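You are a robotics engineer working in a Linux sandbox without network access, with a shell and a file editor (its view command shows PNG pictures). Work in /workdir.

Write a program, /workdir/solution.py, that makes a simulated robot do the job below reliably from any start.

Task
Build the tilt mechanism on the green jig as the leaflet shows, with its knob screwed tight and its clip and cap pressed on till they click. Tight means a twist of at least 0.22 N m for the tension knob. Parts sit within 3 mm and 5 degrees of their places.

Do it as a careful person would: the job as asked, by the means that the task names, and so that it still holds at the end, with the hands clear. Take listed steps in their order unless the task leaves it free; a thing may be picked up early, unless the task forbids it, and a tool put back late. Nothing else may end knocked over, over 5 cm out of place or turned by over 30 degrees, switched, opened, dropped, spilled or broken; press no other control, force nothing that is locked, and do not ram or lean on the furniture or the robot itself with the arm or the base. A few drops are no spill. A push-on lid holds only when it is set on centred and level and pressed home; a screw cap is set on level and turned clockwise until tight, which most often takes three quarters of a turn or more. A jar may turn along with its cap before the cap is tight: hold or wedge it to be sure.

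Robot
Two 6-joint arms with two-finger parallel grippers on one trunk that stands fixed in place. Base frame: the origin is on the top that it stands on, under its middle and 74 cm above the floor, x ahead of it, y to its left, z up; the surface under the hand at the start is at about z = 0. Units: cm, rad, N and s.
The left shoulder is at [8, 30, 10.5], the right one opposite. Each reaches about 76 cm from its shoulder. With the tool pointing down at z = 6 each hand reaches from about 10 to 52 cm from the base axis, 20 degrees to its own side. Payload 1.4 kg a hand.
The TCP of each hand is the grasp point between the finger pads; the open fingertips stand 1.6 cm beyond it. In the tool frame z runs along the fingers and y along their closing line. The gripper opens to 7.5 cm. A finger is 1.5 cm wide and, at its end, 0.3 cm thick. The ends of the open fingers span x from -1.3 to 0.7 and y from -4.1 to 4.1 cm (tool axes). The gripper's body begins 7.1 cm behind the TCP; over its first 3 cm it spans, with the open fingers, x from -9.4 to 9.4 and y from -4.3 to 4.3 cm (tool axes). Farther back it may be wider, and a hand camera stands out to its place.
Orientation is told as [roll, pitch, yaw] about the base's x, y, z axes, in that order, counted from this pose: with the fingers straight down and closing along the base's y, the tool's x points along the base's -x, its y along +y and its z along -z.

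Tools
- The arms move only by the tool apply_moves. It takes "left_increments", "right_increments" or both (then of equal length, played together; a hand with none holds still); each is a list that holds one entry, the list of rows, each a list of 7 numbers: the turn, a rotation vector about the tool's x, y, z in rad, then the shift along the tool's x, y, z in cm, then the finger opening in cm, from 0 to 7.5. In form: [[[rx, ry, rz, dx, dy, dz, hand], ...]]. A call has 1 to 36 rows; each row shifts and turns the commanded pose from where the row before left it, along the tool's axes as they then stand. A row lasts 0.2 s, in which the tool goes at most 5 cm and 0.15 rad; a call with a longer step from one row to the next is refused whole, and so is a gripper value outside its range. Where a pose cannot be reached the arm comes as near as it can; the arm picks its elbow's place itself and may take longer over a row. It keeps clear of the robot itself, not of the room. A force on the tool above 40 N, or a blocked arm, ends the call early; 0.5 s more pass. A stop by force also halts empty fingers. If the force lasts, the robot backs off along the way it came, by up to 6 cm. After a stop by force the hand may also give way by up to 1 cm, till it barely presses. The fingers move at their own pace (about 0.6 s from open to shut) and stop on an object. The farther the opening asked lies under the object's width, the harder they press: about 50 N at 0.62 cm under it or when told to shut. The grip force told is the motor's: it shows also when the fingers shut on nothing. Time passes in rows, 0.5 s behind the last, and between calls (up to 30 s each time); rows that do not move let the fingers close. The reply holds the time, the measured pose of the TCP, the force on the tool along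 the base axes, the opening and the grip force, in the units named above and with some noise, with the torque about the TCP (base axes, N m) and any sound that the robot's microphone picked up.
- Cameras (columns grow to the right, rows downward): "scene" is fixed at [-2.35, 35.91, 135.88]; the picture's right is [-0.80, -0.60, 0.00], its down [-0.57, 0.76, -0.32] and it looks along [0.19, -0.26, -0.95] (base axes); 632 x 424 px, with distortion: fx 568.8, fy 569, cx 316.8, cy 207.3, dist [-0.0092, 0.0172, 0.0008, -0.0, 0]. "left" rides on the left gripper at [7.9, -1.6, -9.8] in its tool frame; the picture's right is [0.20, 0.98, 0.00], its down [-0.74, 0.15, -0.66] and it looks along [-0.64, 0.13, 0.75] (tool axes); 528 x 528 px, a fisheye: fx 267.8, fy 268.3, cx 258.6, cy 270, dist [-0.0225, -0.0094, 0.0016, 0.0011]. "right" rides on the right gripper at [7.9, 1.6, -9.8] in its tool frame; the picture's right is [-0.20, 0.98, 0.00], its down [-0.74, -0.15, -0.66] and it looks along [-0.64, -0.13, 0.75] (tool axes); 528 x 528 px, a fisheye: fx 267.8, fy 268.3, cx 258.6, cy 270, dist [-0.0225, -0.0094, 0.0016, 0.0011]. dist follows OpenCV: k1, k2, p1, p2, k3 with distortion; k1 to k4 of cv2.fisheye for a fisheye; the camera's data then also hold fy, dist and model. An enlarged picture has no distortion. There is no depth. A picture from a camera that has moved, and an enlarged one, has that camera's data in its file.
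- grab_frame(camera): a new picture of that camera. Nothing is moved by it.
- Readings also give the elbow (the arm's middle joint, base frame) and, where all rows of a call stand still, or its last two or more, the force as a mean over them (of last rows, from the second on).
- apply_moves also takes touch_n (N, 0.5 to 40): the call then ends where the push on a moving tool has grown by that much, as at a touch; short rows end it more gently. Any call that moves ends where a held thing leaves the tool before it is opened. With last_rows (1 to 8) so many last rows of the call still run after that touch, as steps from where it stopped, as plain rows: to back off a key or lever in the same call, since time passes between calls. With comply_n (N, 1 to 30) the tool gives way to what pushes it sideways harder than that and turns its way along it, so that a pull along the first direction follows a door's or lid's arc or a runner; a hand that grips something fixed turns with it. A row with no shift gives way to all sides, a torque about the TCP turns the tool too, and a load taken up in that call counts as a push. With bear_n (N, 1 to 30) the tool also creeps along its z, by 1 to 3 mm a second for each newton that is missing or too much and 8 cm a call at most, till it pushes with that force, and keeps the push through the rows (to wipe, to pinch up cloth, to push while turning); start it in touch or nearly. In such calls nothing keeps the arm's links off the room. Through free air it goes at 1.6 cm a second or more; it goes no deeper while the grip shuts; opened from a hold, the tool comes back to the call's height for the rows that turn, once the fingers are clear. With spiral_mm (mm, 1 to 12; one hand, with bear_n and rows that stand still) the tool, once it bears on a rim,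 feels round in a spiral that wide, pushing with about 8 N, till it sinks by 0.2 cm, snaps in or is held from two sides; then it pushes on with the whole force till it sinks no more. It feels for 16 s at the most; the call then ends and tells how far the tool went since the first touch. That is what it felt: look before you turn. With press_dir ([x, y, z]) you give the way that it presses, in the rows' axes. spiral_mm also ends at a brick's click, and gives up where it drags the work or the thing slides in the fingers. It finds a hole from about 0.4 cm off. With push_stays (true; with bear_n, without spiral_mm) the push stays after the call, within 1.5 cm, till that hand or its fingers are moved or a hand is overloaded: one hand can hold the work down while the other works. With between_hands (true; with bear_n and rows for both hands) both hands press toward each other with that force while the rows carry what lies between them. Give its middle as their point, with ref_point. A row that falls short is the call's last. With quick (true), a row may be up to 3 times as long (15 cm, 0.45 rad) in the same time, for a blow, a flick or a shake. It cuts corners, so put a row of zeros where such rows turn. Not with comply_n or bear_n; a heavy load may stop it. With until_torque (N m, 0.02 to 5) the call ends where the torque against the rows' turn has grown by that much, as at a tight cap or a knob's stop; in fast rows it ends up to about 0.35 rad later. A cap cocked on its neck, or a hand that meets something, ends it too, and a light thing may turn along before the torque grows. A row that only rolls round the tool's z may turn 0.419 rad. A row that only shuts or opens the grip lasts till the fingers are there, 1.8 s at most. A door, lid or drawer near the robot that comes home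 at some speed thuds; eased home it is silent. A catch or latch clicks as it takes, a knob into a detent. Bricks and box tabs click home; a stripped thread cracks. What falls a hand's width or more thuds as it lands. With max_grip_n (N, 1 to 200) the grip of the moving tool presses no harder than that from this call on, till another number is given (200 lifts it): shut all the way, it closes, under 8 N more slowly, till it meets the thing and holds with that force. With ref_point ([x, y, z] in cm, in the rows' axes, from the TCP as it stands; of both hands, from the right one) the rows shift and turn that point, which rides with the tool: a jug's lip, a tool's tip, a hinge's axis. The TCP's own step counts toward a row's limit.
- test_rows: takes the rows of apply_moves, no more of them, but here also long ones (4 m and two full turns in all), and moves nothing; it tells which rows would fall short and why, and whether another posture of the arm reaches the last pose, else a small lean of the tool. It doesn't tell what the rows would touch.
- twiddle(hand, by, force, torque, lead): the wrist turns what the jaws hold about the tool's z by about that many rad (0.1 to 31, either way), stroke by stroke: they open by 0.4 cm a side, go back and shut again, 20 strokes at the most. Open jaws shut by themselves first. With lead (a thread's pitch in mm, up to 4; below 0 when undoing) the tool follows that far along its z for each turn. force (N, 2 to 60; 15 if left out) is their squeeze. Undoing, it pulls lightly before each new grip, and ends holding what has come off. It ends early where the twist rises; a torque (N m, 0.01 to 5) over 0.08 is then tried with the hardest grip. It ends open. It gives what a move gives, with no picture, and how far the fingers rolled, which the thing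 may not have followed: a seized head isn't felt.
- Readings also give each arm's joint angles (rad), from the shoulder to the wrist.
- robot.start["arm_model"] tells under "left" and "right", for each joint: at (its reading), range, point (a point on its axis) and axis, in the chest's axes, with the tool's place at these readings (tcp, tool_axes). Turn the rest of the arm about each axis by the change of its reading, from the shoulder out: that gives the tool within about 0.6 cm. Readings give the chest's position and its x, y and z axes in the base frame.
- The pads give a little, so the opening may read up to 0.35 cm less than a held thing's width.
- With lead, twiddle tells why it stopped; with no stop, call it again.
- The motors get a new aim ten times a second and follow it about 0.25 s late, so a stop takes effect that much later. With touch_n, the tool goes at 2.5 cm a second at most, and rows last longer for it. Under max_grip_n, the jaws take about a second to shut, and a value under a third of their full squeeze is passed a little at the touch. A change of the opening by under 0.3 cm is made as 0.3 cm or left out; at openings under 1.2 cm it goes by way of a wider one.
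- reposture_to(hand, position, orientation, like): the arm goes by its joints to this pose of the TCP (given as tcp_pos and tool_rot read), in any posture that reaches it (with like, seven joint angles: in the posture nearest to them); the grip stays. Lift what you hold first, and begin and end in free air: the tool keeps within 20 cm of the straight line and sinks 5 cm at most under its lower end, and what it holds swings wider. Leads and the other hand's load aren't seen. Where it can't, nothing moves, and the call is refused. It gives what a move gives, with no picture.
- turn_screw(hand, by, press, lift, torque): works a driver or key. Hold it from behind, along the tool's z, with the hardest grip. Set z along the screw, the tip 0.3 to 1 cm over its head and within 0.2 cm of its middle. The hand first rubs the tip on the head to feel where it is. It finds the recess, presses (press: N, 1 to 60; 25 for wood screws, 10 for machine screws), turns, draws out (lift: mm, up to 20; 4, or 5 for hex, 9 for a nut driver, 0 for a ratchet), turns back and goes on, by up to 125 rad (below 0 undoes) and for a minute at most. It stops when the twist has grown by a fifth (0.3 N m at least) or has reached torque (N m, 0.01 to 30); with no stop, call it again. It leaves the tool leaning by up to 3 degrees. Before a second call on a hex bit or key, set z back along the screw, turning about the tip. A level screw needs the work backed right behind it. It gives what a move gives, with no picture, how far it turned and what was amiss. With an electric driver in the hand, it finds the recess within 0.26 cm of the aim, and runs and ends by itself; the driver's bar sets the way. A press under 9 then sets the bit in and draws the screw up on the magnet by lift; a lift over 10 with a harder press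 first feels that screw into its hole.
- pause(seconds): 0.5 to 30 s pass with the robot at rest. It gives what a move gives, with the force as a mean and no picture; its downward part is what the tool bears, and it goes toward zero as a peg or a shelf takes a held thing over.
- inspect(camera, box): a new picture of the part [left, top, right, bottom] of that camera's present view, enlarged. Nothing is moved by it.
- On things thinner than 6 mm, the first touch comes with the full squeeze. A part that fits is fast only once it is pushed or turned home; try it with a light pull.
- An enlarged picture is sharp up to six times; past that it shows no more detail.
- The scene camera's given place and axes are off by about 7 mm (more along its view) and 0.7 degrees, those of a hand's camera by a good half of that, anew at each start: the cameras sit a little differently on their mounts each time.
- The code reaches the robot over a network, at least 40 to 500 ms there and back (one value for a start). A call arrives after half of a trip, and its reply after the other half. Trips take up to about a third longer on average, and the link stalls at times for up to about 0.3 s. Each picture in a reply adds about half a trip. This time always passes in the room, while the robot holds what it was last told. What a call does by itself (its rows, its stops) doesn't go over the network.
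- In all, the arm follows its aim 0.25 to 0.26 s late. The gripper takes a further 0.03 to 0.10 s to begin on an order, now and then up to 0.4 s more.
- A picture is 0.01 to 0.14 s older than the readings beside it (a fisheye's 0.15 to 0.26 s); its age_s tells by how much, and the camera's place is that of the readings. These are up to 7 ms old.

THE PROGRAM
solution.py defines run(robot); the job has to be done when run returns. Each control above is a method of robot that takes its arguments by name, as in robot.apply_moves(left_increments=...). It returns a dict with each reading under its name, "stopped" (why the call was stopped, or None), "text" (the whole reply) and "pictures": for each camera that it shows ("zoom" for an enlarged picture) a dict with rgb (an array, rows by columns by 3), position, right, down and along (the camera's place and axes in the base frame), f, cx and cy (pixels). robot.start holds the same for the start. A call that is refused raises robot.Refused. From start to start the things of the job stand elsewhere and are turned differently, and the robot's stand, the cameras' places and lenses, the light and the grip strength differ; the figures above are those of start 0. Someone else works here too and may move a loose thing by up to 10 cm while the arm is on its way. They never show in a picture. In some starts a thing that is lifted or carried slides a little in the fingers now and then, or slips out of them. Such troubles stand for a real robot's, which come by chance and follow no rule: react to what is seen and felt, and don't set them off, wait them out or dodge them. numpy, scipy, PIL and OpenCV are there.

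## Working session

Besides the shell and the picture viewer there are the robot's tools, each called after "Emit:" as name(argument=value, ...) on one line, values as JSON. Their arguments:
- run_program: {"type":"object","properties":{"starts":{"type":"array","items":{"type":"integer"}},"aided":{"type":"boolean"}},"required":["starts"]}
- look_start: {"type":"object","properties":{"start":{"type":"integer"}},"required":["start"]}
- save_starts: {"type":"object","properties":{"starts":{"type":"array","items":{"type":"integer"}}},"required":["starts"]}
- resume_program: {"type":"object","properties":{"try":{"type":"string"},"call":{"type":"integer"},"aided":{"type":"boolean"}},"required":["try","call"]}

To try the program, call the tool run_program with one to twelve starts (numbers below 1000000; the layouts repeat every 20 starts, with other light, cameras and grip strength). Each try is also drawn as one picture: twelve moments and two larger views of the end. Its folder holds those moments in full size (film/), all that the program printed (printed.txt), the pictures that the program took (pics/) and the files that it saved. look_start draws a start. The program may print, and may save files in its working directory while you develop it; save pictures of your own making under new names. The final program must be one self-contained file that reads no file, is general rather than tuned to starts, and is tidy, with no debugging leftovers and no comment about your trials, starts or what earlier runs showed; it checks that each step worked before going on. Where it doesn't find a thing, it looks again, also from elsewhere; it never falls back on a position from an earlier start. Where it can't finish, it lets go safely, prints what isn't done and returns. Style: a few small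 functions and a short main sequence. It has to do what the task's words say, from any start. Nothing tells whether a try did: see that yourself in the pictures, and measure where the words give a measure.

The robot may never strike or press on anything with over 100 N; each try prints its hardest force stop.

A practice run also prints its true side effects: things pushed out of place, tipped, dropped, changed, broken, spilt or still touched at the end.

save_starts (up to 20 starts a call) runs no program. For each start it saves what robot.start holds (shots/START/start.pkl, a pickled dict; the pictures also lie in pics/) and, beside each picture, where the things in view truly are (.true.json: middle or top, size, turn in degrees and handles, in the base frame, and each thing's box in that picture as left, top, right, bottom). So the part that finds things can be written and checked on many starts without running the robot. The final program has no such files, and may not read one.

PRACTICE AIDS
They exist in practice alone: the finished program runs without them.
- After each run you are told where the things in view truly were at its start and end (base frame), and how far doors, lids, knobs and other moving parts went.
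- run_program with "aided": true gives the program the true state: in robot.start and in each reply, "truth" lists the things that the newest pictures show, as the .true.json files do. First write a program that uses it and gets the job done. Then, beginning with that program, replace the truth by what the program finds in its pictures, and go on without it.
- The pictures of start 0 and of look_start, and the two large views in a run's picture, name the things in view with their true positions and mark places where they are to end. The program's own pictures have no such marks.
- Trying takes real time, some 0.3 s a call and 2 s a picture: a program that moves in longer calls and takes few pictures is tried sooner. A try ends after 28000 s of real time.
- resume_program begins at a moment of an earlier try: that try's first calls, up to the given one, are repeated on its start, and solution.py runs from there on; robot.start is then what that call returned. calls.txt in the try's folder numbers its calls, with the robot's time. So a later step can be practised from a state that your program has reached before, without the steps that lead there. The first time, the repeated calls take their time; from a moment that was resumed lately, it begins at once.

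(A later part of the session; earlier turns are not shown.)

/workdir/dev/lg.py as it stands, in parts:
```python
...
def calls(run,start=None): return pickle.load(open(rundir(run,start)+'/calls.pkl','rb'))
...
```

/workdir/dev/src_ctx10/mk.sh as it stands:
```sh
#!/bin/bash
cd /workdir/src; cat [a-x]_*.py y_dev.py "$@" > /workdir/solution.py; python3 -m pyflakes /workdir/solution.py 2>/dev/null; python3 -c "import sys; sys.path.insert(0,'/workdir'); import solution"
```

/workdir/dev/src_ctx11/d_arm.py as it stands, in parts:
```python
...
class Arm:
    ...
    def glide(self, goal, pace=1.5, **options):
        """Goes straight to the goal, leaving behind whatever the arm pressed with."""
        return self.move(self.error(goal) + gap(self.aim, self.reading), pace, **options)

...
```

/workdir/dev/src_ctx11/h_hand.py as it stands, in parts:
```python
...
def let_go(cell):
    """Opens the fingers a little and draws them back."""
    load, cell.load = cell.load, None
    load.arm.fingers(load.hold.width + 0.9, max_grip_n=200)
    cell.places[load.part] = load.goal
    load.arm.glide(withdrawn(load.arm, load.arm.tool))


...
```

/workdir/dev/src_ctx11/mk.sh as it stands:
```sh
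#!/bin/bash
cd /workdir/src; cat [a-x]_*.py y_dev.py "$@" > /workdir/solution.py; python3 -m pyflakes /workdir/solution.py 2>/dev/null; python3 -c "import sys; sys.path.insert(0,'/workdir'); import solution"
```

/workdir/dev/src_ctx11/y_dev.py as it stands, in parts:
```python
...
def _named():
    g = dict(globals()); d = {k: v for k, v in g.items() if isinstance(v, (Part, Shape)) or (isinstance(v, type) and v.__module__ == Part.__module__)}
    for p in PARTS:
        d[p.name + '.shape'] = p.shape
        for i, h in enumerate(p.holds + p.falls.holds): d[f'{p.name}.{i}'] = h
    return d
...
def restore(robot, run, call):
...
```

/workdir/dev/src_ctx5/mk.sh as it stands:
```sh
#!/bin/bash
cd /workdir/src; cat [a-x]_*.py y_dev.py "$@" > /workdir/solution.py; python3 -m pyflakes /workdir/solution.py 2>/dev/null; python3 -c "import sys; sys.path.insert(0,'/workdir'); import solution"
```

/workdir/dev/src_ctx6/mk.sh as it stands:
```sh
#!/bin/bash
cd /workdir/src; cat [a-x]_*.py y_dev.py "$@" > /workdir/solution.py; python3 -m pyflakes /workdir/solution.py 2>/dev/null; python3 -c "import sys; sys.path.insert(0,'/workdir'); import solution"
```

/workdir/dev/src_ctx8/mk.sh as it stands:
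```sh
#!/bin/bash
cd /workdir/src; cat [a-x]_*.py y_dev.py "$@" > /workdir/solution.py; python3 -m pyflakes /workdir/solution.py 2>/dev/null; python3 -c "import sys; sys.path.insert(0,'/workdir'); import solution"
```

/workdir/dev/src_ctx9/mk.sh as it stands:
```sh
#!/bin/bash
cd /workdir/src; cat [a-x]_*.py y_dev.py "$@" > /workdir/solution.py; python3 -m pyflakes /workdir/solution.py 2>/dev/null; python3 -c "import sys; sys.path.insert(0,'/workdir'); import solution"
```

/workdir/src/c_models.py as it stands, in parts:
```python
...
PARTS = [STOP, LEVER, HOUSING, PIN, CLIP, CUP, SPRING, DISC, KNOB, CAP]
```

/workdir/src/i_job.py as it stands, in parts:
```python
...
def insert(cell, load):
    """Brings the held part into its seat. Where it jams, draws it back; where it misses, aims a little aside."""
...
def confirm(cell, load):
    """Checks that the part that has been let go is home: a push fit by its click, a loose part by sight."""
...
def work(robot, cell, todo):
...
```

View /workdir/runs/035_start224/film.png

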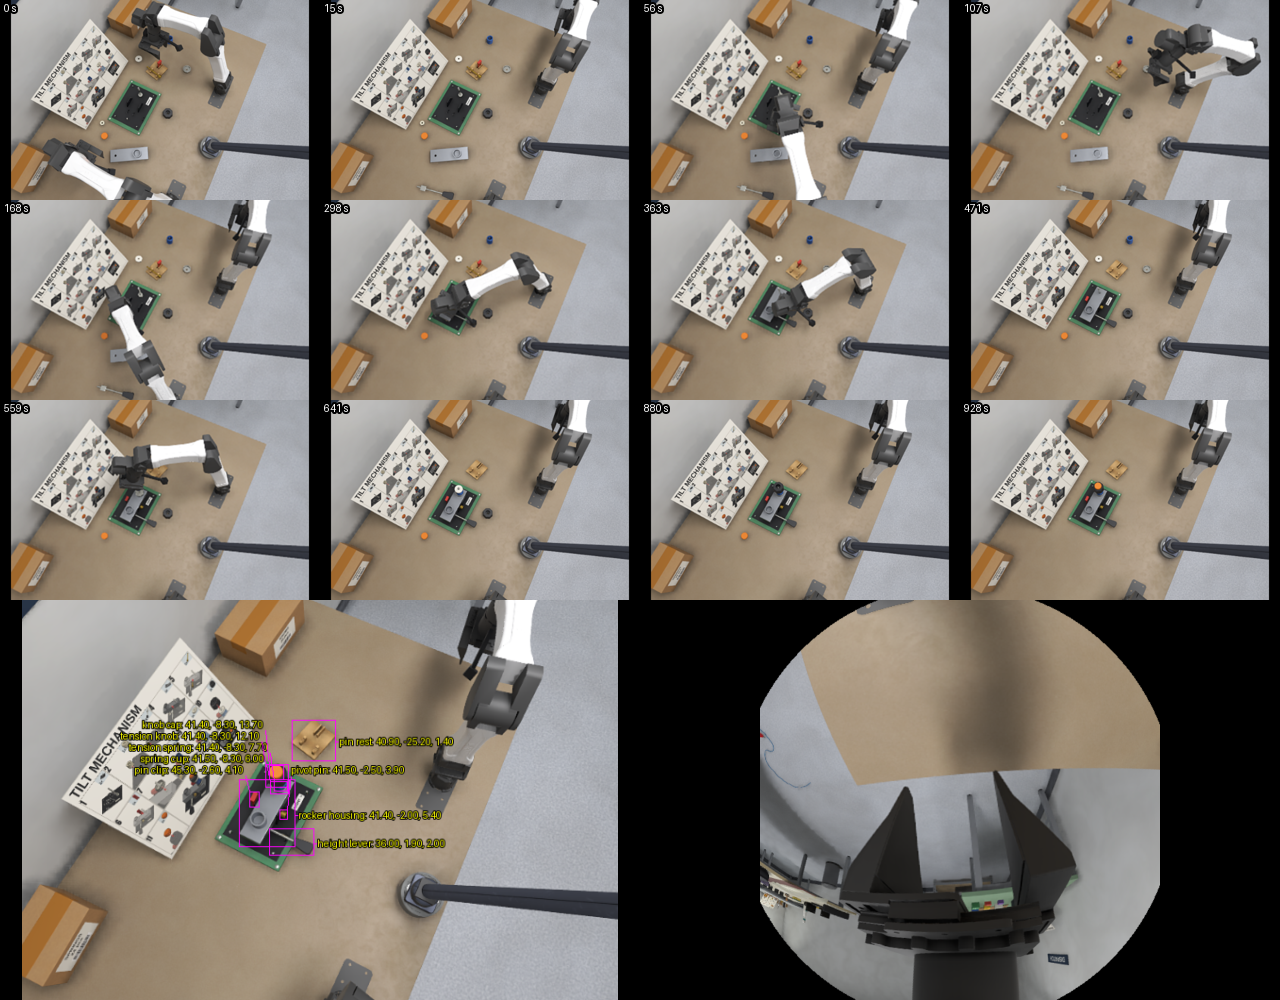

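```bash
cd /workdir/src; cat > z_res.py <<'E'

def job(robot):
    cell, = restore(robot, '035_start224', 411)
    load = cell.load
    insert(cell, load)
    load.arm.glide(load.arm.tool)
    let_go(cell)
    confirm(cell, load)
    work(robot, cell, PARTS[5:6])
E
./mk.sh z_res.py; cat > /workdir/dev/tr.py <<'E'
import pickle,sys,glob
run,name=sys.argv[1:3]
s,L=pickle.load(open(glob.glob(f'/workdir/runs/{run}*/calls.pkl')[0],'rb'))
last=None
for i,(n,k,r) in enumerate(L):
    t=[x for x in (r.get('truth') or []) if name in x['name']]
    if t:
        v=(t[0]['centre'],t[0]['yaw'],t[0]['tilt'])
        if v!=last or 'heard' in r['text']: print(i+1,n,[l for l in r['text'].split('\n') if l.startswith('heard')],r.get('left_grip_width'),r.get('right_grip_width'),v)
        last=v
E
cd /workdir/runs; grep -B12 -A12 'heard: pop' 035_start*/notes.txt | cut -c1-190
```

```text
035_start221/notes.txt- 422    press 0.31 1.88 lag -0.21 off [-0.00 0.00 -0.00 0.01 -0.03 -0.31] [4.10 3.70 0.50] 2.38
035_start221/notes.txt- 423    press 0.60 1.88 lag -0.20 off [0.00 -0.06 0.00 -0.01 0.02 -0.60] [3.40 3.30 -0.10] 2.38
035_start221/notes.txt- 424    press 0.81 1.88 lag -0.11 off [0.00 -0.00 0.00 -0.04 0.03 -0.81] [4.80 4.30 1.90] 2.37
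035_start221/notes.txt- 425    press 1.14 1.88 lag -0.14 off [0.10 0.00 -0.05 -0.02 0.04 -1.14] [5.00 6.20 1.70] 2.35
035_start221/notes.txt- 426    press 1.22 1.88 lag 0.09 off [0.29 -0.16 -0.03 0.04 0.06 -1.22] [5.70 6.50 4.30] 2.35
035_start221/notes.txt- 427    press 1.30 1.88 lag 0.31 off [0.34 -0.27 -0.06 0.08 0.01 -1.30] [2.20 5.60 6.50] 2.35
035_start221/notes.txt- 428    press 1.35 1.88 lag 0.56 off [0.59 -0.54 -0.12 0.06 -0.03 -1.35] [2.20 4.40 8.40] 2.35
035_start221/notes.txt- 429    press 1.45 1.88 lag 0.76 off [0.47 -0.94 -0.11 0.09 0.02 -1.45] [0.10 2.10 10.90] 2.34
035_start221/notes.txt- 430    press 1.54 1.88 lag 0.98 off [0.47 -1.06 -0.11 0.11 0.04 -1.54] [-2.00 1.90 14.50] 2.34
035_start221/notes.txt- 431    press 1.58 1.88 lag 1.23 off [0.57 -1.28 -0.05 0.14 0.05 -1.58] [-2.40 1.10 15.80] 2.33
035_start221/notes.txt- 432    >> apply_moves heard: snap
035_start221/notes.txt- 432    press 1.73 1.88 lag 1.38 off [0.58 -1.34 -0.16 0.08 -0.01 -1.73] [-5.50 -3.10 15.50] 2.33
035_start221/notes.txt: 434    >> pause heard: pop
035_start221/notes.txt- 436    jig 0.91 120.74 [0.18 0.12 -0.13 0.08 -0.19 -0.10]
035_start221/notes.txt- 436    refit 0.69 20.00 [0.01 -0.05 -0.01 0.01 -0.01 0.00] slid 0.86 26.66 [-0.06 2.83 -0.20 0.61 -0.01 0.39] 
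035_start221/notes.txt- 436 FED pin clip 0.11 False [0.93 -1.41 -0.21 0.11 0.07 0.11] 
035_start221/notes.txt- 438    >> apply_moves heard: snap
035_start221/notes.txt- 439 CHECKPOINT spring cup
035_start221/notes.txt- 445 plan spring cup 1.01 left 4.20 2.00 -1.04 0.35 [0.00 -6.20 5.38] [0.00 0.00 0.00] goal tilt 0.00 True
035_start221/notes.txt- 449 examine spring cup left 0.80 154.89 [-20.92 -4.24 0.28] 0.30 
035_start221/notes.txt- 449 hover [-0.39 -0.07 0.00 -0.08 -0.24 0.34]
035_start221/notes.txt- 454 sight spring cup 0.86 165.44 [-0.45 -0.12 0.00 -0.04 -0.00 -0.06] 0.22
035_start221/notes.txt- 459 sight spring cup 0.86 165.73 [-0.08 -0.00 -0.00 -0.01 0.01 -0.01] 0.21
035_start221/notes.txt- 461 grip 4.02 53.20 [-0.60 -0.10 -0.30] [0.28 -0.00 1.95]
035_start221/notes.txt- 464    refit 0.80 139.63 [-0.05 -0.02 -0.08 0.11 0.02 -0.04] slid 0.80 139.78 [-0.07 0.03 -0.12 0.11 0.02 -0.04] 
--
035_start221/notes.txt- 815    push 0.85 lag -0.05 off [0.06 0.10 -0.16 -0.10 -0.03 0.85] [6.30 -4.40 3.00] 3.04
035_start221/notes.txt- 816    push 0.36 lag -0.04 off [0.05 0.10 -0.04 -0.10 -0.03 0.36] [4.70 -3.20 2.60] 3.04
035_start221/notes.txt- 816    press 0.00 0.86 lag -0.41 off [0.00 0.00 0.00 0.00 0.00 0.00] [4.70 -3.20 2.60] 3.04
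035_start221/notes.txt- 817    press 0.21 0.86 lag -0.32 off [-0.16 -0.16 0.00 -0.05 0.04 -0.21] [4.30 -2.40 4.00] 3.04
035_start221/notes.txt- 818    press 0.29 0.86 lag -0.08 off [-0.31 -0.40 -0.09 0.02 -0.02 -0.29] [3.70 -2.40 7.00] 3.04
035_start221/notes.txt- 819    press 0.39 0.86 lag 0.12 off [-0.55 -0.72 -0.06 0.04 0.00 -0.39] [2.60 -1.50 10.20] 3.04
035_start221/notes.txt- 820    press 0.46 0.86 lag 0.35 off [-0.71 -0.97 -0.04 0.03 0.02 -0.46] [0.80 -0.80 11.50] 3.04
035_start221/notes.txt- 821    press 0.52 0.86 lag 0.60 off [-0.83 -1.09 -0.03 0.04 0.04 -0.52] [-0.30 0.20 14.00] 3.04
035_start221/notes.txt- 822    press 0.60 0.86 lag 0.83 off [-1.06 -1.34 -0.03 -0.03 -0.02 -0.60] [-2.10 2.10 16.90] 3.04
035_start221/notes.txt- 823    press 0.65 0.86 lag 1.09 off [-1.14 -1.43 -0.03 -0.02 -0.02 -0.65] [-5.40 4.20 17.20] 3.04
035_start221/notes.txt- 824    >> apply_moves heard: snap
035_start221/notes.txt- 824    press 0.78 0.86 lag 1.26 off [-1.30 -1.51 -0.06 -0.02 -0.03 -0.78] [-5.40 4.60 21.10] 3.04
035_start221/notes.txt: 825    >> apply_moves heard: pop
035_start221/notes.txt- 828    jig 0.91 209.75 [0.02 0.07 0.38 -0.11 -0.20 -0.49]
035_start221/notes.txt- 828    refit 0.96 166.18 [-0.02 1.50 -0.15 -0.00 0.02 -0.06] slid 0.94 163.18 [-0.04 1.69 -0.13 0.01 0.03 -0.09] 
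035_start221/notes.txt- 828 FED knob cap 0.16 False [-0.75 -0.87 -0.11 0.06 -0.01 0.16] 
035_start221/notes.txt- 838    press 0.00 2.50 lag -0.24 off [0.00 0.00 0.00 0.00 0.00 0.00] [-3.90 3.10 -3.60] 0.00
035_start221/notes.txt- 839    press 0.36 2.50 lag -0.30 off [0.08 0.16 -0.03 -0.01 0.05 -0.36] [5.30 -5.10 2.90] 0.00
035_start221/notes.txt- 840    press 0.61 2.50 lag -0.25 off [0.12 0.20 0.09 -0.05 0.10 -0.61] [6.30 -4.70 2.40] 0.00
035_start221/notes.txt- 841    press 0.78 2.50 lag -0.12 off [-0.04 0.04 0.09 -0.00 0.13 -0.78] [5.00 -4.00 5.40] 0.00
035_start221/notes.txt- 842    press 0.86 2.50 lag 0.11 off [-0.31 -0.25 0.09 -0.05 0.09 -0.86] [3.40 -2.40 7.20] 0.00
035_start221/notes.txt- 843    press 0.99 2.50 lag 0.28 off [-0.51 -0.46 0.09 -0.06 0.09 -0.99] [1.00 -1.60 10.50] 0.00
035_start221/notes.txt- 844    >> apply_moves heard: snap
035_start221/notes.txt- 844    press 1.06 2.50 lag 0.51 off [-0.63 -0.51 0.12 -0.09 0.11 -1.06] [0.10 -0.30 12.80] 0.00
035_start221/notes.txt- 844 THUMB knob cap True [-0.76 -0.67 0.11 -0.06 0.03 0.25] 
```

Emit:
resume_program(try="035_start224", call=411, aided=true)

```text
start 224: the program ran to its end; ended at 535 s after 88 calls; force stops 0; side effects: none; picture: runs/036_start224/film.png
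truly, at the start (base frame, cm): rubber stop middle [51.5, 12.7, 0.7], turned 0.0 degrees; height lever middle [30.2, 36.5, 0.7], turned -77.0 degrees; rocker housing middle [32.1, 19.7, 2.6], turned 32.0 degrees; pivot pin middle [41.3, -22.5, 2.6], turned -103.0 degrees; spring cup middle [26.7, -32.5, 0.6], turned 111.0 degrees; tension spring middle [42.5, -44.1, 2.0], turned -52.0 degrees; thrust disc middle [52.7, -26.6, 0.5], turned -162.0 degrees; pin clip middle [40.3, -27.3, 3.8], turned -103.0 degrees; tension knob middle [25.0, -6.0, 1.5], turned -87.0 degrees; knob cap middle [47.2, 17.5, 0.9], turned -38.0 degrees; pin rest middle [40.8, -24.9, 1.4], turned -103.0 degrees; mounting plate middle [41.4, -2.0, 6.6], turned -90.0 degrees; stock box middle [69.9, 45.0, 4.5], turned -87.0 degrees; stock box middle [68.9, -48.0, 5.0], turned -92.0 degrees; tilt mechanism leaflet middle [66.8, -2.0, 13.3], turned -90.0 degrees
truly, at the end (base frame, cm): rubber stop middle [41.4, 5.4, 2.0], turned -48.0 degrees; height lever middle [35.9, 2.0, 2.0], turned -90.0 degrees; rocker housing middle [41.4, -1.9, 5.4], turned -90.0 degrees; pivot pin middle [41.6, -2.5, 3.9], turned -90.0 degrees; spring cup middle [26.7, -32.5, 0.6], turned 111.0 degrees; tension spring middle [42.5, -44.1, 2.0], turned -52.0 degrees; thrust disc middle [52.7, -26.6, 0.5], turned -162.0 degrees; pin clip middle [45.3, -2.5, 4.1], turned -87.0 degrees; tension knob middle [25.0, -6.0, 1.5], turned -87.0 degrees; knob cap middle [47.2, 17.5, 0.9], turned -38.0 degrees; pin rest middle [40.9, -25.2, 1.4], turned -103.0 degrees
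Stopped: the green jig is nowhere to be seen. Not fitted: spring cup.
```

```bash
cd /workdir/src; sed -i 's/isinstance(v, (Part, Shape)) or/isinstance(v, (Thing, Shape)) or/' y_dev.py; python3 /workdir/dev/tr.py 036 'pin clip' | tail -22; cd ../runs; grep -v 'push\|press' 036*/notes.txt | head -20 | cut -c1-200; for d in 03[01]_start*; do echo $d $(python3 /workdir/dev/tr.py $d 'pin clip' | awk '/snap/{p=1} p' | sed 's/.*(\[/[/' | tr '\n' ' ' | cut -c1-250); done
```

```text
412 apply_moves [] 3.11 2.34 ([45.1, -2.2, 9.8], -87.0, 1)
413 apply_moves [] 3.11 2.34 ([44.9, -2.3, 9.2], -87.0, 0)
417 apply_moves [] 3.11 2.34 ([45.0, -2.5, 8.7], -87.0, 0)
421 apply_moves [] 3.11 2.34 ([45.1, -2.5, 8.5], -87.0, 0)
422 apply_moves [] 3.11 2.34 ([45.1, -2.6, 8.3], -87.0, 0)
423 apply_moves [] 3.11 2.34 ([45.2, -2.5, 8.0], -87.0, 1)
424 apply_moves [] 3.11 2.34 ([45.2, -2.5, 7.6], -87.0, 1)
425 apply_moves [] 3.11 2.34 ([45.2, -2.6, 7.1], -87.0, 1)
426 apply_moves [] 3.11 2.34 ([45.2, -2.5, 6.7], -87.0, 1)
427 apply_moves [] 3.11 2.34 ([45.2, -2.5, 6.2], -87.0, 1)
428 apply_moves [] 3.11 2.34 ([45.2, -2.5, 5.7], -87.0, 1)
429 apply_moves [] 3.11 2.34 ([45.2, -2.6, 5.4], -87.0, 1)
430 apply_moves [] 3.11 2.34 ([45.2, -2.5, 5.1], -87.0, 1)
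431 apply_moves [] 3.11 2.31 ([45.2, -2.5, 4.8], -87.0, 1)
432 apply_moves [] 3.11 2.31 ([45.2, -2.6, 4.5], -87.0, 1)
433 apply_moves [] 3.11 2.31 ([45.2, -2.5, 4.2], -87.0, 1)
434 apply_moves [] 3.11 2.31 ([45.3, -2.5, 4.2], -87.0, 1)
436 apply_moves [] 3.11 2.31 ([45.3, -2.5, 4.2], -87.0, 2)
437 apply_moves ['heard: snap'] 3.11 2.31 ([45.2, -2.5, 4.1], -87.0, 2)
443 apply_moves [] 3.11 3.33 ([45.3, -2.5, 4.1], -87.0, 0)
 412 PECK pin clip [0.00 0.00 0.00]
 416    jig 0.93 67.53 [0.01 -0.18 -0.26 0.08 -0.19 -0.14]
 416    refit 0.70 159.94 [0.47 -0.00 -0.75 0.04 -0.10 -0.02] slid 0.78 178.27 [0.67 -0.83 -0.66 -0.03 -0.12 0.04] 
 416 align miss [0.36 -0.15 -0.20 0.14 -0.18 -0.35] est-true [0.30 -0.01 -0.06] tilt 0
 420    jig 0.87 219.80 [0.17 -0.17 -0.21 0.17 -0.23 -0.10]
 420    refit 0.73 167.97 [0.45 0.04 -0.71 0.04 -0.09 -0.02] slid 0.80 184.03 [0.77 0.48 0.18 0.01 -0.11 0.03] 
 420 align miss [0.48 -0.18 0.10 0.18 -0.05 0.15] est-true [0.16 0.05 -0.06] tilt 0
 437    >> apply_moves heard: snap
 441    jig 0.75 25.59 [-0.01 0.04 -0.23 0.12 -0.19 -0.22]
 441    refit 0.63 27.00 [0.04 0.20 -0.01 0.03 -0.01 -0.01] slid 0.88 36.00 [0.49 4.88 -0.89 0.46 -0.11 -0.25] TAKEN
 441 FED pin clip 0.03 True [0.44 3.57 0.54 -0.42 0.05 0.03] TRUE [3.70 -0.50 4.10] yaw -87.0 tilt 2
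 499 real time 321.31 cpu 14.88
030_start160 [45.2, -2.5, 4.1], -88.0, 2) [45.2, -2.5, 4.1], -88.0, 1) [45.2, -2.5, 4.1], -88.0, 2) [45.2, -2.6, 4.1], -88.0, 1) [45.3, -2.5, 4.1], -88.0, 0) [45.2, -2.6, 4.1], -88.0, 0) [45.3, -2.5, 4.1], -88.0, 0) [45.3, -2.6, 4.1], -88.0, 0) [45.3, -2.6, 4.1],
030_start161 [45.2, 7.5, 4.1], -91.0, 1) [45.3, 7.5, 4.1], -92.0, 0) [45.3, 7.4, 4.1], -92.0, 0) [45.3, 7.4, 4.1], -92.0, 0)
030_start162 [45.2, 7.5, 4.1], -90.0, 1) [45.2, 7.5, 4.1], -90.0, 0) [45.2, 7.4, 4.1], -90.0, 0) [45.2, 7.5, 4.1], -90.0, 0) [45.3, 7.5, 4.1], -90.0, 0) [45.3, 7.4, 4.1], -90.0, 0) [45.3, 7.5, 4.1], -90.0, 0) [45.3, 7.4, 4.1], -90.0, 0) [45.2, 7.4, 4.1], -90.0, 0
030_start172 [45.3, 12.5, 4.1], -90.0, 1) [45.3, 12.5, 4.1], -90.0, 0) [45.2, 12.5, 4.1], -90.0, 0) [45.2, 12.4, 4.1], -90.0, 0) [45.2, 12.4, 4.1], -90.0, 0)
030_start173 [45.2, 7.5, 4.1], -89.0, 1) [45.2, 7.5, 4.1], -89.0, 2) [45.2, 7.5, 4.1], -89.0, 1) [45.2, 7.5, 4.1], -89.0, 0) [45.3, 7.5, 4.1], -89.0, 0) [45.3, 7.4, 4.1], -89.0, 0) [45.3, 7.5, 4.1], -89.0, 0) [45.3, 7.5, 4.1], -89.0, 0)
030_start174 [45.2, 7.5, 4.1], -90.0, 1) [45.3, 7.5, 4.1], -90.0, 0) [45.3, 7.4, 4.1], -90.0, 0) [45.3, 7.4, 4.1], -90.0, 0)
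030_start175 [45.2, -2.5, 4.1], -88.0, 1) [45.3, -2.5, 4.1], -88.0, 0) [45.2, -2.6, 4.1], -88.0, 0) [45.3, -2.5, 4.1], -88.0, 0) [45.3, -2.6, 4.1], -88.0, 0) [45.2, -2.6, 4.1], -88.0, 0) [45.3, -2.6, 4.1], -88.0, 0) [45.2, -2.6, 4.1], -88.0, 0) [45.3, -2.6, 4.1],
030_start177 [45.2, 7.5, 4.1], -88.0, 1) [45.2, 7.5, 4.1], -88.0, 2) [45.2, 7.5, 4.1], -88.0, 0) [45.2, 7.5, 4.1], -89.0, 0) [45.2, 7.5, 4.1], -89.0, 0)
031_start163 [45.3, 7.5, 4.1], -88.0, 1) [45.3, 7.5, 4.1], -88.0, 0) [45.3, 7.5, 4.1], -87.0, 0) [45.3, 7.5, 4.1], -88.0, 0) [45.3, 7.5, 4.1], -88.0, 0)
031_start164 [45.3, -2.5, 4.1], -87.0, 1) [45.3, -2.5, 4.1], -87.0, 0) [45.3, -2.6, 4.1], -87.0, 0) [45.3, -2.6, 4.1], -87.0, 0)
031_start165 [45.3, 12.5, 4.1], -93.0, 0) [45.2, 12.5, 4.1], -93.0, 0) [45.2, 12.5, 4.1], -93.0, 0)
031_start166 [45.2, 7.5, 4.1], -89.0, 1) [45.2, 7.5, 4.1], -89.0, 0) [45.2, 7.4, 4.1], -89.0, 0) [45.2, 7.4, 4.1], -89.0, 0)
031_start167 [45.2, -2.5, 4.1], -89.0, 1) [45.3, -2.5, 4.1], -89.0, 1) [45.3, -2.5, 4.1], -89.0, 0) [45.2, -2.5, 4.1], -89.0, 0) [45.2, -2.6, 4.1], -89.0, 0) [45.2, -2.5, 4.1], -89.0, 0) [45.2, -2.6, 4.1], -89.0, 0) [45.2, -2.6, 4.1], -89.0, 0)
031_start168 [45.2, 12.5, 4.1], -92.0, 0) [45.2, 12.5, 4.1], -93.0, 0) [45.2, 12.5, 4.1], -92.0, 0) [45.2, 12.4, 4.1], -92.0, 0) [45.3, 12.4, 4.1], -92.0, 0) [45.2, 12.4, 4.1], -93.0, 0) [45.2, 12.5, 4.1], -93.0, 0) [45.2, 12.5, 4.1], -93.0, 0)
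031_start169 [45.2, 12.5, 4.1], -90.0, 1) [45.3, 12.5, 4.1], -90.0, 0) [45.3, 12.4, 4.1], -90.0, 0) [45.2, 12.5, 4.1], -90.0, 0) [45.2, 12.5, 4.1], -90.0, 0)
031_start170 [45.2, 7.4, 4.1], -89.0, 1) [45.2, 7.4, 4.1], -89.0, 2) [45.2, 7.4, 4.1], -89.0, 1) [45.3, 7.4, 4.1], -89.0, 0) [45.2, 7.4, 4.1], -89.0, 0) [45.2, 7.5, 4.1], -89.0, 0) [45.2, 7.4, 4.1], -89.0, 0) [45.2, 7.5, 4.1], -89.0, 0) [45.2, 7.4, 4.1], -89.0, 0
031_start171 [45.2, 7.6, 4.1], -89.0, 2) [45.2, 7.5, 4.1], -89.0, 0) [45.2, 7.4, 4.1], -89.0, 0) [45.3, 7.4, 4.1], -89.0, 0) [45.3, 7.4, 4.1], -89.0, 0)
031_start176 [45.3, 12.5, 4.1], -91.0, 1) [45.3, 12.5, 4.1], -91.0, 0) [45.2, 12.5, 4.1], -92.0, 0) [45.2, 12.4, 4.1], -92.0, 0) [45.2, 12.5, 4.1], -92.0, 0) [45.2, 12.5, 4.1], -91.0, 0) [45.2, 12.5, 4.1], -92.0, 0) [45.2, 12.5, 4.1], -91.0, 0) [45.2, 12.5, 4.1],
031_start178 [45.2, -2.5, 4.1], -89.0, 2) [45.3, -2.5, 4.1], -89.0, 0) [45.2, -2.5, 4.1], -89.0, 0) [45.2, -2.5, 4.1], -89.0, 0)
031_start179 [40.2, 2.5, 4.1], -88.0, 1) [40.3, 2.5, 4.1], -88.0, 1) [40.3, 2.5, 4.1], -88.0, 0) [40.3, 2.4, 4.1], -88.0, 0) [40.3, 2.5, 4.1], -88.0, 0) [40.3, 2.4, 4.1], -88.0, 0) [40.3, 2.5, 4.1], -88.0, 0) [40.3, 2.4, 4.1], -88.0, 0) [40.3, 2.4, 4.1], -88.0, 0
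```

```bash
cd /workdir/runs; ls 035_start224/ov | awk -F_ '$1>=385 && $1<=445' | tr '\n' ' '; sed -n '/CHECKPOINT pin clip$/,/CHECKPOINT pin clip held/p' 035_start224/notes.txt | cut -c1-200; cat /workdir/src/b_vis.py
```

```text
0386_053.jpg 0391_054.jpg 0398_055.jpg 0401_056.jpg 0405_057.jpg 0411_058.jpg 0421_059.jpg 0421_060.jpg 0442_061.jpg  372 CHECKPOINT pin clip
 377 plan pin clip 1.07 right 2.37 2.00 -0.01 0.45 [3.85 -0.47 1.30] [0.00 0.00 0.00] goal tilt 0.00 True
 381 examine pin clip right 0.35 52.25 [-0.64 -26.60 1.02] -8.78 
 382 guess pin clip 0.43 [1.64 -25.87 1.00]
 383 examine pin clip right 0.29 38.82 [-0.01 -25.86 0.94] 129.63 
 383 hover [-0.08 -0.01 -8.16 0.25 -0.22 0.02]
 386 sight pin clip 0.34 50.50 [-0.19 -0.02 -2.72 -0.49 0.18 -0.38] 0.64
 391 sight pin clip 0.23 32.51 [0.09 0.01 -0.56 0.46 0.41 0.18] 0.82
 391 TROUBLE the pin clip is no longer under the hand
 394 plan pin clip 1.07 right 2.37 2.00 -0.15 0.45 [3.85 -0.47 1.30] [0.00 0.00 0.00] goal tilt 0.00 True
 398 examine pin clip right 0.63 95.52 [-1.22 -26.18 0.86] -12.66 
 398 hover [-0.12 0.02 -3.88 -0.58 0.42 -0.16]
 401 sight pin clip 0.65 97.09 [-0.12 0.03 -1.52 0.05 0.17 -0.07] 0.78
 405 sight pin clip 0.64 91.14 [-0.04 -0.01 -2.84 0.10 -0.02 0.00] 0.79
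 408 grip 2.34 57.90 [2.60 0.00 1.80] [2.28 -0.02 5.69]
 411    refit 0.78 95.15 [0.31 0.28 -1.09 0.07 -0.09 -0.04] slid 0.72 88.28 [0.43 -0.55 -0.91 0.01 -0.10 -0.02] 
 411 CHECKPOINT pin clip held
# ---------------------------------------------------------------- shapes

class Shape:
    """Edges to be matched in pictures, and convex solids that hide them."""

    def __init__(self):
        self.marks = np.zeros((0, 9))
        self.tubes, self.walls, self.solids, self.hulls, self.skin = [], [], [], [], np.zeros((0, 3))

    def line(self, start, end, tint=(0, 0, 0), pitch=0.3):
        """A straight edge. tint is the colour step from its right to its left, seen from above."""
        self.marks = np.vstack([self.marks, line_marks(start, end, pitch, tint)])
        return self

    def loop(self, points, tint=(0, 0, 0), pitch=0.3):
        for start, end in zip(points, np.roll(points, -1, axis=0)):
            self.line(start, end, tint, pitch)
        return self

    def ring(self, middle, radius, axis=Z, tint=(0, 0, 0)):
        count = int(np.clip(radius * 32, 10, 48))
        spokes = circle(axis, count)
        marks = np.c_[middle + radius * spokes, np.cross(axis, spokes), np.tile(tint, (count, 1))]
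        self.marks = np.vstack([self.marks, marks])
        return self

    def tube(self, start, end, radius, facing=np.zeros(3), tint=np.zeros(3)):
        """A cylinder's side, or the quarter of it that faces this way; its outline depends on the eye."""
        self.tubes.append((start, end, radius, facing, tint))
        return self

    def pillow(self, xs, ys, zs, radius):
        """A block with rounded edges."""
        ways = np.array(list(itertools.product((-1, 1), repeat=3)))
        corners = np.array(list(itertools.product(xs, ys, zs))) - radius * ways
        for first, second in itertools.combinations(range(8), 2):
            if (ways[first] != ways[second]).sum() == 1:
                self.tube(corners[first], corners[second], radius, ways[first] + ways[second])
        return self.solid(corners + 0.7 * radius * ways)

    def slab(self, outline, low, high, tint, pitch=0.5):
        """A slab of which only the outline shows; tint is the colour step into it."""
        for start, end in zip(outline, np.roll(outline, -1, axis=0)):
            self.walls.append([line_marks((*start, z), (*end, z), pitch, tint) for z in (low, high)])
        return self

    def solid(self, points):
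        hull = ConvexHull(points)
        self.solids.append(np.unique(hull.equations.round(6), axis=0))
        self.hulls.append(hull.points)
        sides = {tuple(sorted(pair)) for corners in hull.simplices for pair in itertools.combinations(corners, 2)}
        skin = np.vstack([hull.points] + [line_marks(*hull.points[list(side)], 1.0)[:, :3] for side in sorted(sides)])
        self.skin = np.vstack([self.skin, skin[np.unique(skin.round(), axis=0, return_index=True)[1]]])
        return self

    def block(self, xs, ys, zs):
        return self.solid(np.array(list(itertools.product(xs, ys, zs)), float))

    def prism(self, outline, low, high):
        """An upright convex prism with all its edges."""
        bottom, top = (np.c_[outline, np.full(len(outline), z)] for z in (low, high))
        for start, end in zip(bottom, top):
            self.line(start, end)
        return self.loop(bottom).loop(top).solid(np.vstack([bottom, top]))

    def round(self, profile, axis=Z, middle=(0, 0, 0)):
        """A convex body of revolution; profile lists (radius, height) from one end to the other."""
        stations = [(radius, middle + axis * height) for radius, height in profile]
        for radius, place in stations:
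            self.ring(place, radius, axis)
        for (radius, start), (next_radius, end) in zip(stations, stations[1:]):
            if abs(radius - next_radius) < 0.01:
                self.tube(start, end, radius)
        return self.solid(np.vstack([place + radius * circle(axis, 16) for radius, place in stations]))

    def add(self, other, place):
        """Takes in the solids of another shape that stands at this pose."""
        self.solids += [faces @ inv(place) for faces in other.solids]
        self.skin = np.vstack([self.skin, carry(place, other.skin)])
        return self

    def edges(self, eye):
        """The marks, with the outlines of the round bodies as they are seen from eye."""
        marks = [self.marks]
        for foot, top in self.walls:
            way = 1 if foot[0, 4] * (eye[0] - foot[0, 0]) > foot[0, 3] * (eye[1] - foot[0, 1]) else -1
            for rim, side in ((foot, way), (top, -way)):
                if side * (eye[2] - rim[0, 2]) > 0:
                    marks.append(rim * np.repeat([1, 1, side], 3))
        for start, end, radius, facing, tint in self.tubes:
            axis = (end - start) / norm(end - start)
            toward = eye - start - axis * (axis @ (eye - start))
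            share = min(radius / norm(toward), 0.99)
            toward /= norm(toward)
            for side in (-1, 1):
                out = radius * (share * toward + side * np.sqrt(1 - share ** 2) * np.cross(axis, toward))
                if out @ facing >= 0.66 * radius * norm(facing):
                    marks.append(line_marks(start + out, end + out, 0.2, side * tint))
        return np.vstack(marks)

    def distance(self, points):
        """About how far these points lie outside the solids."""
        return np.min([(points @ faces[:, :3].T + faces[:, 3]).max(axis=-1) for faces in self.solids], axis=0)

    def hides(self, eye, points, margin):
        """Which points lie behind a solid that is grown by margin."""
        hidden = np.zeros(len(points), bool)
        for faces in self.solids:
            outside = points @ faces[:, :3].T + faces[:, 3] - margin
            rate = (eye - points) @ faces[:, :3].T
            rate[np.abs(rate) < 1e-9] = 1e-9
            cross = -outside / rate
            enter = np.where(rate < 0, cross, 0).max(axis=1, initial=0)
            leave = np.where(rate > 0, cross, 1).min(axis=1, initial=1)
            hidden |= enter < leave
        return hidden


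def circle(axis, count):
    first = np.cross(axis, Y if abs(axis[1]) < 0.9 else X)
    angles = (np.arange(count)[:, None] + 0.5) * 2 * np.pi / count
    return np.cos(angles) * first + np.sin(angles) * np.cross(axis, first)


def line_marks(start, end, pitch, tint=(0, 0, 0)):
    along = np.subtract(end, start, dtype=float)
    count = max(1, int(norm(along) / pitch))
    places = start + along * (np.arange(count)[:, None] + 0.5) / count
    return np.c_[places, np.tile(np.r_[along / norm(along), tint], (count, 1))]


def rectangle(x, y, half_x, half_y, z=None):
    corners = np.array([(1, -1), (1, 1), (-1, 1), (-1, -1)]) * (half_x, half_y) + (x, y)
    return corners if z is None else np.c_[corners, np.full(4, z)]


# ---------------------------------------------------------------- pictures

GAMMA = 1.6


class Picture:
    """One picture with its camera's pose, and the placed shapes that hide a part of it."""

    def __init__(self, data, camera, blockers=()):
        self.data, self.pose, self.blockers = data, camera, list(blockers)
        self.size = np.array(data["rgb"].shape[1::-1])
        self.light = cv2.GaussianBlur((data["rgb"].astype(np.float32) / 255) ** GAMMA, (0, 0), 0.8)
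        self.tone = np.log(255 * self.light ** (1 / GAMMA) + 16)

    def pixels(self, points):
        local = (np.reshape(points, (-1, 3)) - self.pose[:3, 3]) @ self.pose[:3, :3]
        return lens_pixels(self.data, local)

    def shows(self, pixels, border=3):
        inside = ((pixels > border) & (pixels < self.size - 1 - border)).all(axis=-1)
        if self.data.get("model") == "fisheye":
            inside &= norm(pixels - self.size / 2, axis=-1) < 0.535 * self.size[0] - border
        return inside

    def scale(self, point):
        """Pixels to the cm at this point."""
        ray = point - self.pose[:3, 3]
        depth = norm(ray) if self.data.get("model") == "fisheye" else ray @ self.pose[:3, 2]
        return self.data["f"] / max(depth, 1.0)

    def outline(self, shape, frame, blockers=()):
        """The shape's visible marks, their pixels and their normals in the picture."""
        eye = carry(inv(frame), self.pose[:3, 3])
        marks = shape.edges(eye)
        marks = marks[~shape.hides(eye, marks[:, :3], -0.045)]
        points = carry(frame, marks[:, :3])
        pixels = self.pixels(points)
        along = self.pixels(points + 0.02 * marks[:, 3:6] @ frame[:3, :3].T) - pixels
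        length = norm(along, axis=1)
        good = self.shows(pixels) & (length > 0.005 * self.scale(frame[:3, 3]))
        for other, place in self.blockers + list(blockers):
            back = inv(place)
            good &= ~other.hides(carry(back, self.pose[:3, 3]), carry(back, points), 0.03)
        normals = np.c_[along[:, 1], -along[:, 0]] / np.maximum(length, 1e-9)[:, None]
        return marks[good], pixels[good], normals[good]

    def find_edges(self, pixels, normals, tints, reach):
        """Offset and strength of the best edge within reach of each pixel, along its normal."""
        step = max(0.5, reach / 12)
        offsets = np.arange(-reach - 3 * step, reach + 3.01 * step, step)
        across = pixels[:, None] + offsets[None, :, None] * normals[:, None]
        along = np.c_[-normals[:, 1], normals[:, 0]][:, None]
        light = sum(sample(self.light, across + side * along) for side in (-2, 0, 2)) / 3
        tone = np.log(255 * light ** (1 / GAMMA) + 16)
        change, offsets = tone[:, 3:] - tone[:, :-3], (offsets[3:] + offsets[:-3]) / 2
        strength = np.where(tints.any(axis=1)[:, None], np.einsum("nsc,nc->ns", change, tints), norm(change, axis=2))
        slope = norm(light[:, 3:] - light[:, :-3], axis=2)
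        before, here, after = slope[:, :-2], slope[:, 1:-1], slope[:, 2:]
        peak = np.where((here > before) & (here >= after), np.maximum(strength[:, 1:-1], 0), 0)
        rows = np.arange(len(pixels))
        best = np.argmax(np.sqrt(peak) * np.exp(-(offsets[1:-1] / reach) ** 2), axis=1)
        before, here, after = before[rows, best], here[rows, best], after[rows, best]
        fine = np.clip(0.5 * (before - after) / np.minimum(before - 2 * here + after, -1e-6), -0.5, 0.5)
        return offsets[1:-1][best] + fine * step, peak[rows, best]


def shoot(robot, name, camera, point, radius, blockers=()):
    """A new picture of the camera that stands at this pose: the whole one, or enlarged around a point."""
    if point is None:
        return Picture(robot.grab_frame(camera=name)["pictures"][name], camera, blockers)
    lens, local = robot.start["pictures"][name], carry(inv(camera), [point])
    size = np.array(lens["rgb"].shape[1::-1])
    half = np.clip(lens["f"] * radius / norm(local), size.min() / 12, size.min() / 3)
    middle = np.clip(lens_pixels(lens, local)[0], half, size - half)
    box = np.r_[middle - half, middle + half].round().astype(int).tolist()
    return Picture(robot.inspect(camera=name, box=box)["pictures"]["zoom"], camera, blockers)


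def camera_pose(data):
    return pose(data["position"], squared([data["right"], data["down"], data["along"]]))


def lens_pixels(lens, local):
    """Pixels of points that are given in the camera's axes."""
    k = lens.get("dist", np.zeros(5))
    if lens.get("model") == "fisheye":
        radius = norm(local[:, :2], axis=1) + 1e-9
        angle = np.arctan2(radius, local[:, 2])
        stretch = angle * np.polyval([k[3], k[2], k[1], k[0], 1], np.minimum(angle, 1.3) ** 2) / radius
        plane = local[:, :2] * stretch[:, None]
    else:
        plane = local[:, :2] / np.maximum(local[:, 2:], 0.01)
        square = np.minimum((plane ** 2).sum(axis=1, keepdims=True), 1.0)
        plane = plane * (1 + k[0] * square + k[1] * square ** 2) + 2 * plane * (plane @ [[k[3]], [k[2]]]) \
            + square * [k[3], k[2]]
    return plane * [lens["f"], lens.get("fy", lens["f"])] + [lens["cx"], lens["cy"]]


def sample(image, pixels):
    return cv2.remap(image, pixels.astype(np.float32), None, cv2.INTER_LINEAR, borderMode=cv2.BORDER_REPLICATE)


# ---------------------------------------------------------------- fitting shapes to pictures

class Fit:
    """A fitted pose, the share of the visible marks that lie on edges, and the pose's covariance."""

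    def __init__(self, frame, share=0.0, count=0, covariance=np.eye(6)):
        self.pose, self.share, self.count, self.covariance = frame, share, count, covariance


def merit(fit):
    return fit.count * fit.share


def refine(shape, pictures, frame, spread, reaches, blockers=(), anchor=None):
    """Moves the shape's edges onto the pictures' edges; spread is the pose's uncertainty about anchor."""
    anchor = frame if anchor is None else anchor
    spread = np.asarray(spread, float)
    prior = np.diag(spread ** -2.0) if spread.ndim == 1 else inv(spread)
    for reach in reaches:
        matches = []
        for picture in pictures:
            marks, pixels, normals = picture.outline(shape, frame, blockers)
            if len(marks):
                window = max(2.0, reach * picture.scale(frame[:3, 3]))
                offsets, strength = picture.find_edges(pixels, normals, marks[:, 6:], window)
                weight = np.clip((strength - 0.015) / 0.06, 0, 1)
                matches.append((picture, marks[:, :3], pixels + offsets[:, None] * normals, normals, weight, window))
        if not matches:
            return Fit(frame)
        for _ in range(3):
            normal, pull, hits = prior.copy(), -prior @ gap(anchor, frame), []
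            for picture, points, targets, normals, weight, window in matches:
                def misses(step):
                    return ((picture.pixels(carry(nudged(frame, step), points)) - targets) * normals).sum(axis=1)
                miss = misses(np.zeros(6))
                slopes = np.array([(misses(step) - miss) / 1e-4 for step in 1e-4 * np.eye(6)]).T
                slack = max(0.6, 0.3 * window)
                trust = weight / (1 + (miss / slack) ** 2) ** 2 / (3 * slack) ** 2
                normal += slopes.T @ (slopes * trust[:, None])
                pull -= slopes.T @ (miss * trust)
                hits.append(weight * (np.abs(miss) < max(1.0, 0.025 * picture.scale(frame[:3, 3]))))
            frame = nudged(frame, np.linalg.solve(normal, pull))
    hits = np.concatenate(hits)
    return Fit(frame, hits.mean(), hits.sum(), inv(normal))


def slide(shape, picture, frames, reach, grain, blockers=(), keep=3):
    """Slides each pose's outline over the picture, shrunk to grain pixels a cm; the best matches, best first."""
    place = frames[0][:3, 3]
    shrink = min(1.0, grain / picture.scale(place))
    tone = cv2.resize(picture.tone, None, fx=shrink, fy=shrink, interpolation=cv2.INTER_AREA)
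    span = int(reach * picture.scale(place) * shrink) + 1
    maps = np.pad(edge_maps(tone), ((0, 0), (span + 1,) * 2, (span + 1,) * 2))
    found = []
    for frame in frames:
        marks, pixels, normals = picture.outline(shape, frame, blockers)
        if len(marks) < 10:
            continue
        votes = np.zeros((2 * span + 1,) * 2, np.float32)
        cells = np.round((pixels + 0.5) * shrink + 0.5).astype(int)
        for (column, row), way in zip(cells, way_index(normals)):
            votes += maps[way, row:row + 2 * span + 1, column:column + 2 * span + 1]
        row, column = np.unravel_index(np.argmax(votes), votes.shape)
        shift = np.array([column - span, row - span]) / shrink
        found.append((votes.max() / len(marks), frame, carry(frame, marks[:, :3].mean(axis=0)), shift))
    return [dragged(picture, *match) for _, *match in sorted(found, key=lambda item: -item[0])[:keep]]


def dragged(picture, frame, point, shift):
    """The pose moved across the line of sight so that point shifts by these pixels."""
    ray = point - picture.pose[:3, 3]
    goal, move = picture.pixels(point)[0] + shift, np.zeros(3)
    for _ in range(3):
        here = picture.pixels(point + move)[0]
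        slopes = (picture.pixels(point + move + 0.01 * np.eye(3)) - here).T / 0.01
        move += np.linalg.solve(np.vstack([slopes, ray]), np.r_[goal - here, 0])
    return shifted(frame, move)


def edge_maps(tone):
    """For each of eight directions, how clearly an edge runs across it, from 0 to 1."""
    across, down = (cv2.Sobel(tone, cv2.CV_32F, *order) / 8 for order in ((1, 0), (0, 1)))
    total = np.sqrt((across ** 2 + down ** 2).sum(axis=2)) + 1e-6
    maps = []
    for angle in np.arange(8) * np.pi / 8:
        part = norm(across * np.cos(angle) + down * np.sin(angle), axis=2)
        maps.append(part / (part + 0.05) * (part / total) ** 6)
    return np.array([cv2.GaussianBlur(one, (0, 0), 0.6) for one in maps], np.float32)


def way_index(normals):
    return np.round(np.arctan2(normals[:, 1], normals[:, 0]) * 8 / np.pi).astype(int) % 8


def locate(shape, pictures, guess, spread, reach, variants=(), blockers=()):
    """Searches the first picture within reach of the guess and its variants, then fits the shape to all pictures."""
    ray = guess[:3, 3] - pictures[0].pose[:3, 3]
    depth = 0.6 * reach * ray / norm(ray)
    starts = [shifted(start, way * depth) for way in (0, -1, 1) for start in (guess, *variants)]
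    starts = [guess] + slide(shape, pictures[0], starts, reach, max(12.0, 25.0 / reach), blockers)
    reaches = [max(0.05, min(reach / 4, 1.0) * 0.65 ** step) for step in range(7)]
    return max((refine(shape, pictures, start, spread, reaches, blockers, guess) for start in starts),
               key=merit)
```

```bash
cd /workdir; python3 dev/ov.py 035:224 3 520 386-442; sed -n 1,200p src/e_find.py | head -80
```

```text
9
# ---------------------------------------------------------------- searching the table

CELLS = 3
CORNER = np.array([-5.0, -68.0])
CHART = np.dstack([*np.mgrid[0:79 * CELLS, 0:136 * CELLS] / CELLS + CORNER[:, None, None], np.zeros((79 * CELLS, 136 * CELLS))])
IN_REACH = (np.hypot(CHART[..., 0] - 8, np.abs(CHART[..., 1]) - 30) < 58) & (np.abs(CHART[..., 1]) < 60)
HUES = np.array([[1 / 3, 1 / 3, 1 / 3], [1, -1, 0], [0, 1, -1]], np.float32)


def paint(canvas, outlines):
    """Fills the convex hulls of these lists of (row, column) points."""
    for points in outlines:
        hull = cv2.convexHull(np.clip(16 * points[:, ::-1], -1e6, 1e6).astype(np.int32))
        cv2.fillConvexPoly(canvas, hull, 1, shift=4)
    return canvas


def chart(picture, base, height, known):
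    """The table as a map at this height: its colours, and where nothing known is in the way."""
    points, eye = carry(base, CHART + height * Z), picture.pose[:3, 3]
    pixels = picture.pixels(points).reshape(*CHART.shape[:2], 2)
    seen = picture.shows(pixels) & ((points - eye) @ picture.pose[:3, 2] > 0)
    corners = [carry(inv(base) @ place, hull) for shape, place in known + picture.blockers for hull in shape.hulls]
    eye = carry(inv(base), eye)
    shadows = [eye + (hull - eye) * (eye[2] - height) / np.maximum(eye[2] - hull[:, 2:], 0.5) for hull in corners]
    covered = paint(np.zeros(seen.shape, np.uint8), [(shadow[:, :2] - CORNER) * CELLS for shadow in shadows])
    seen &= cv2.dilate(covered, np.ones((3, 3))) == 0
    return sample(picture.tone, pixels) @ HUES.T, seen


def table_colour(colours, seen):
    warm = seen & (colours[..., 1] + colours[..., 2] > 0.15)
    return np.median(colours[warm], axis=0) if warm.any() else np.zeros(3)


def blank_out(picture, before, base):
    """Paints in the table's colour all that looks as it did in an earlier picture of the same fixed camera."""
    change = cv2.GaussianBlur(picture.tone - before.tone, (0, 0), 0.8)
    change = norm(change - np.median(change, axis=(0, 1)), axis=2)
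    picture.tone[change < max(0.1, 4 * np.median(change))] = inv(HUES) @ table_colour(*chart(picture, base, 0.0, []))


def likeness(colours, colour):
    """How much each of these colours is like that one, from 0 to 1."""
    spread = np.r_[colour[3], [0.42 * norm(colour[1:3])] * 2]
    return np.exp(-(((colours - colour[:3]) / spread) ** 2).sum(axis=-1) / 2).astype(np.float32)


def summed(image, area):
    return cv2.filter2D(image, -1, area, borderType=cv2.BORDER_CONSTANT)


def guesses(thing, rest, picture, base, known, contrast):
    """The likeliest poses of a thing that lies as in rest, by its colour and its footprint, as (score, pose), best first."""
    middle = carry(rest, thing.middle)
    rest = shifted(rest, middle * (-1, -1, 0))
    colours, seen = chart(picture, base, middle[2], known)
    like, seen = likeness(colours - table_colour(colours, seen), thing.colour) * seen, seen.astype(np.float32)
    half = int((thing.size + 1.5) * CELLS)
    yaws = np.arange(48) * np.pi / 24 if thing.symmetry == 1 or rest[2, 2] < 0.9 else [0.0]
    scores = []
    for yaw in yaws:
        inside = paint(np.zeros((2 * half + 1,) * 2, np.float32),
                       [carry(flat(yaw=yaw) @ rest, hull)[:, :2] * CELLS + half for hull in thing.patch.hulls])
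        around = cv2.dilate(inside, np.ones((9, 9))) - cv2.dilate(inside, np.ones((3, 3)))
        means = [summed(like, area) / np.maximum(summed(seen, area), least * area.sum())
                 for area, least in ((inside, 0.7), (around, 0.3))]
        scores.append(means[0] - contrast * means[1])
    best, which, found = np.max(scores, axis=0) * IN_REACH, np.argmax(scores, axis=0), []
    while len(found) < 4 and best.max() > max([0.1] + [0.5 * score for score, _ in found]):
        cell = np.unravel_index(np.argmax(best), best.shape)
        found.append((best[cell], base @ flat(CHART[cell], yaws[which[cell]]) @ rest))
        best[norm(CHART - CHART[cell], axis=2) < 1.5 + thing.size / 2] = 0
    return found


def close_ups(camera, thing, guess, reach):
    """New pictures of a thing: an enlarged one, after a whole one if that doesn't show it all."""
    zoom = camera.look(carry(guess, thing.middle), thing.size + reach + 0.5)
    return [zoom] if zoom.shows(zoom.pixels(carry(guess, thing.patch.skin))).mean() > 0.9 else [camera.look(), zoom]
```

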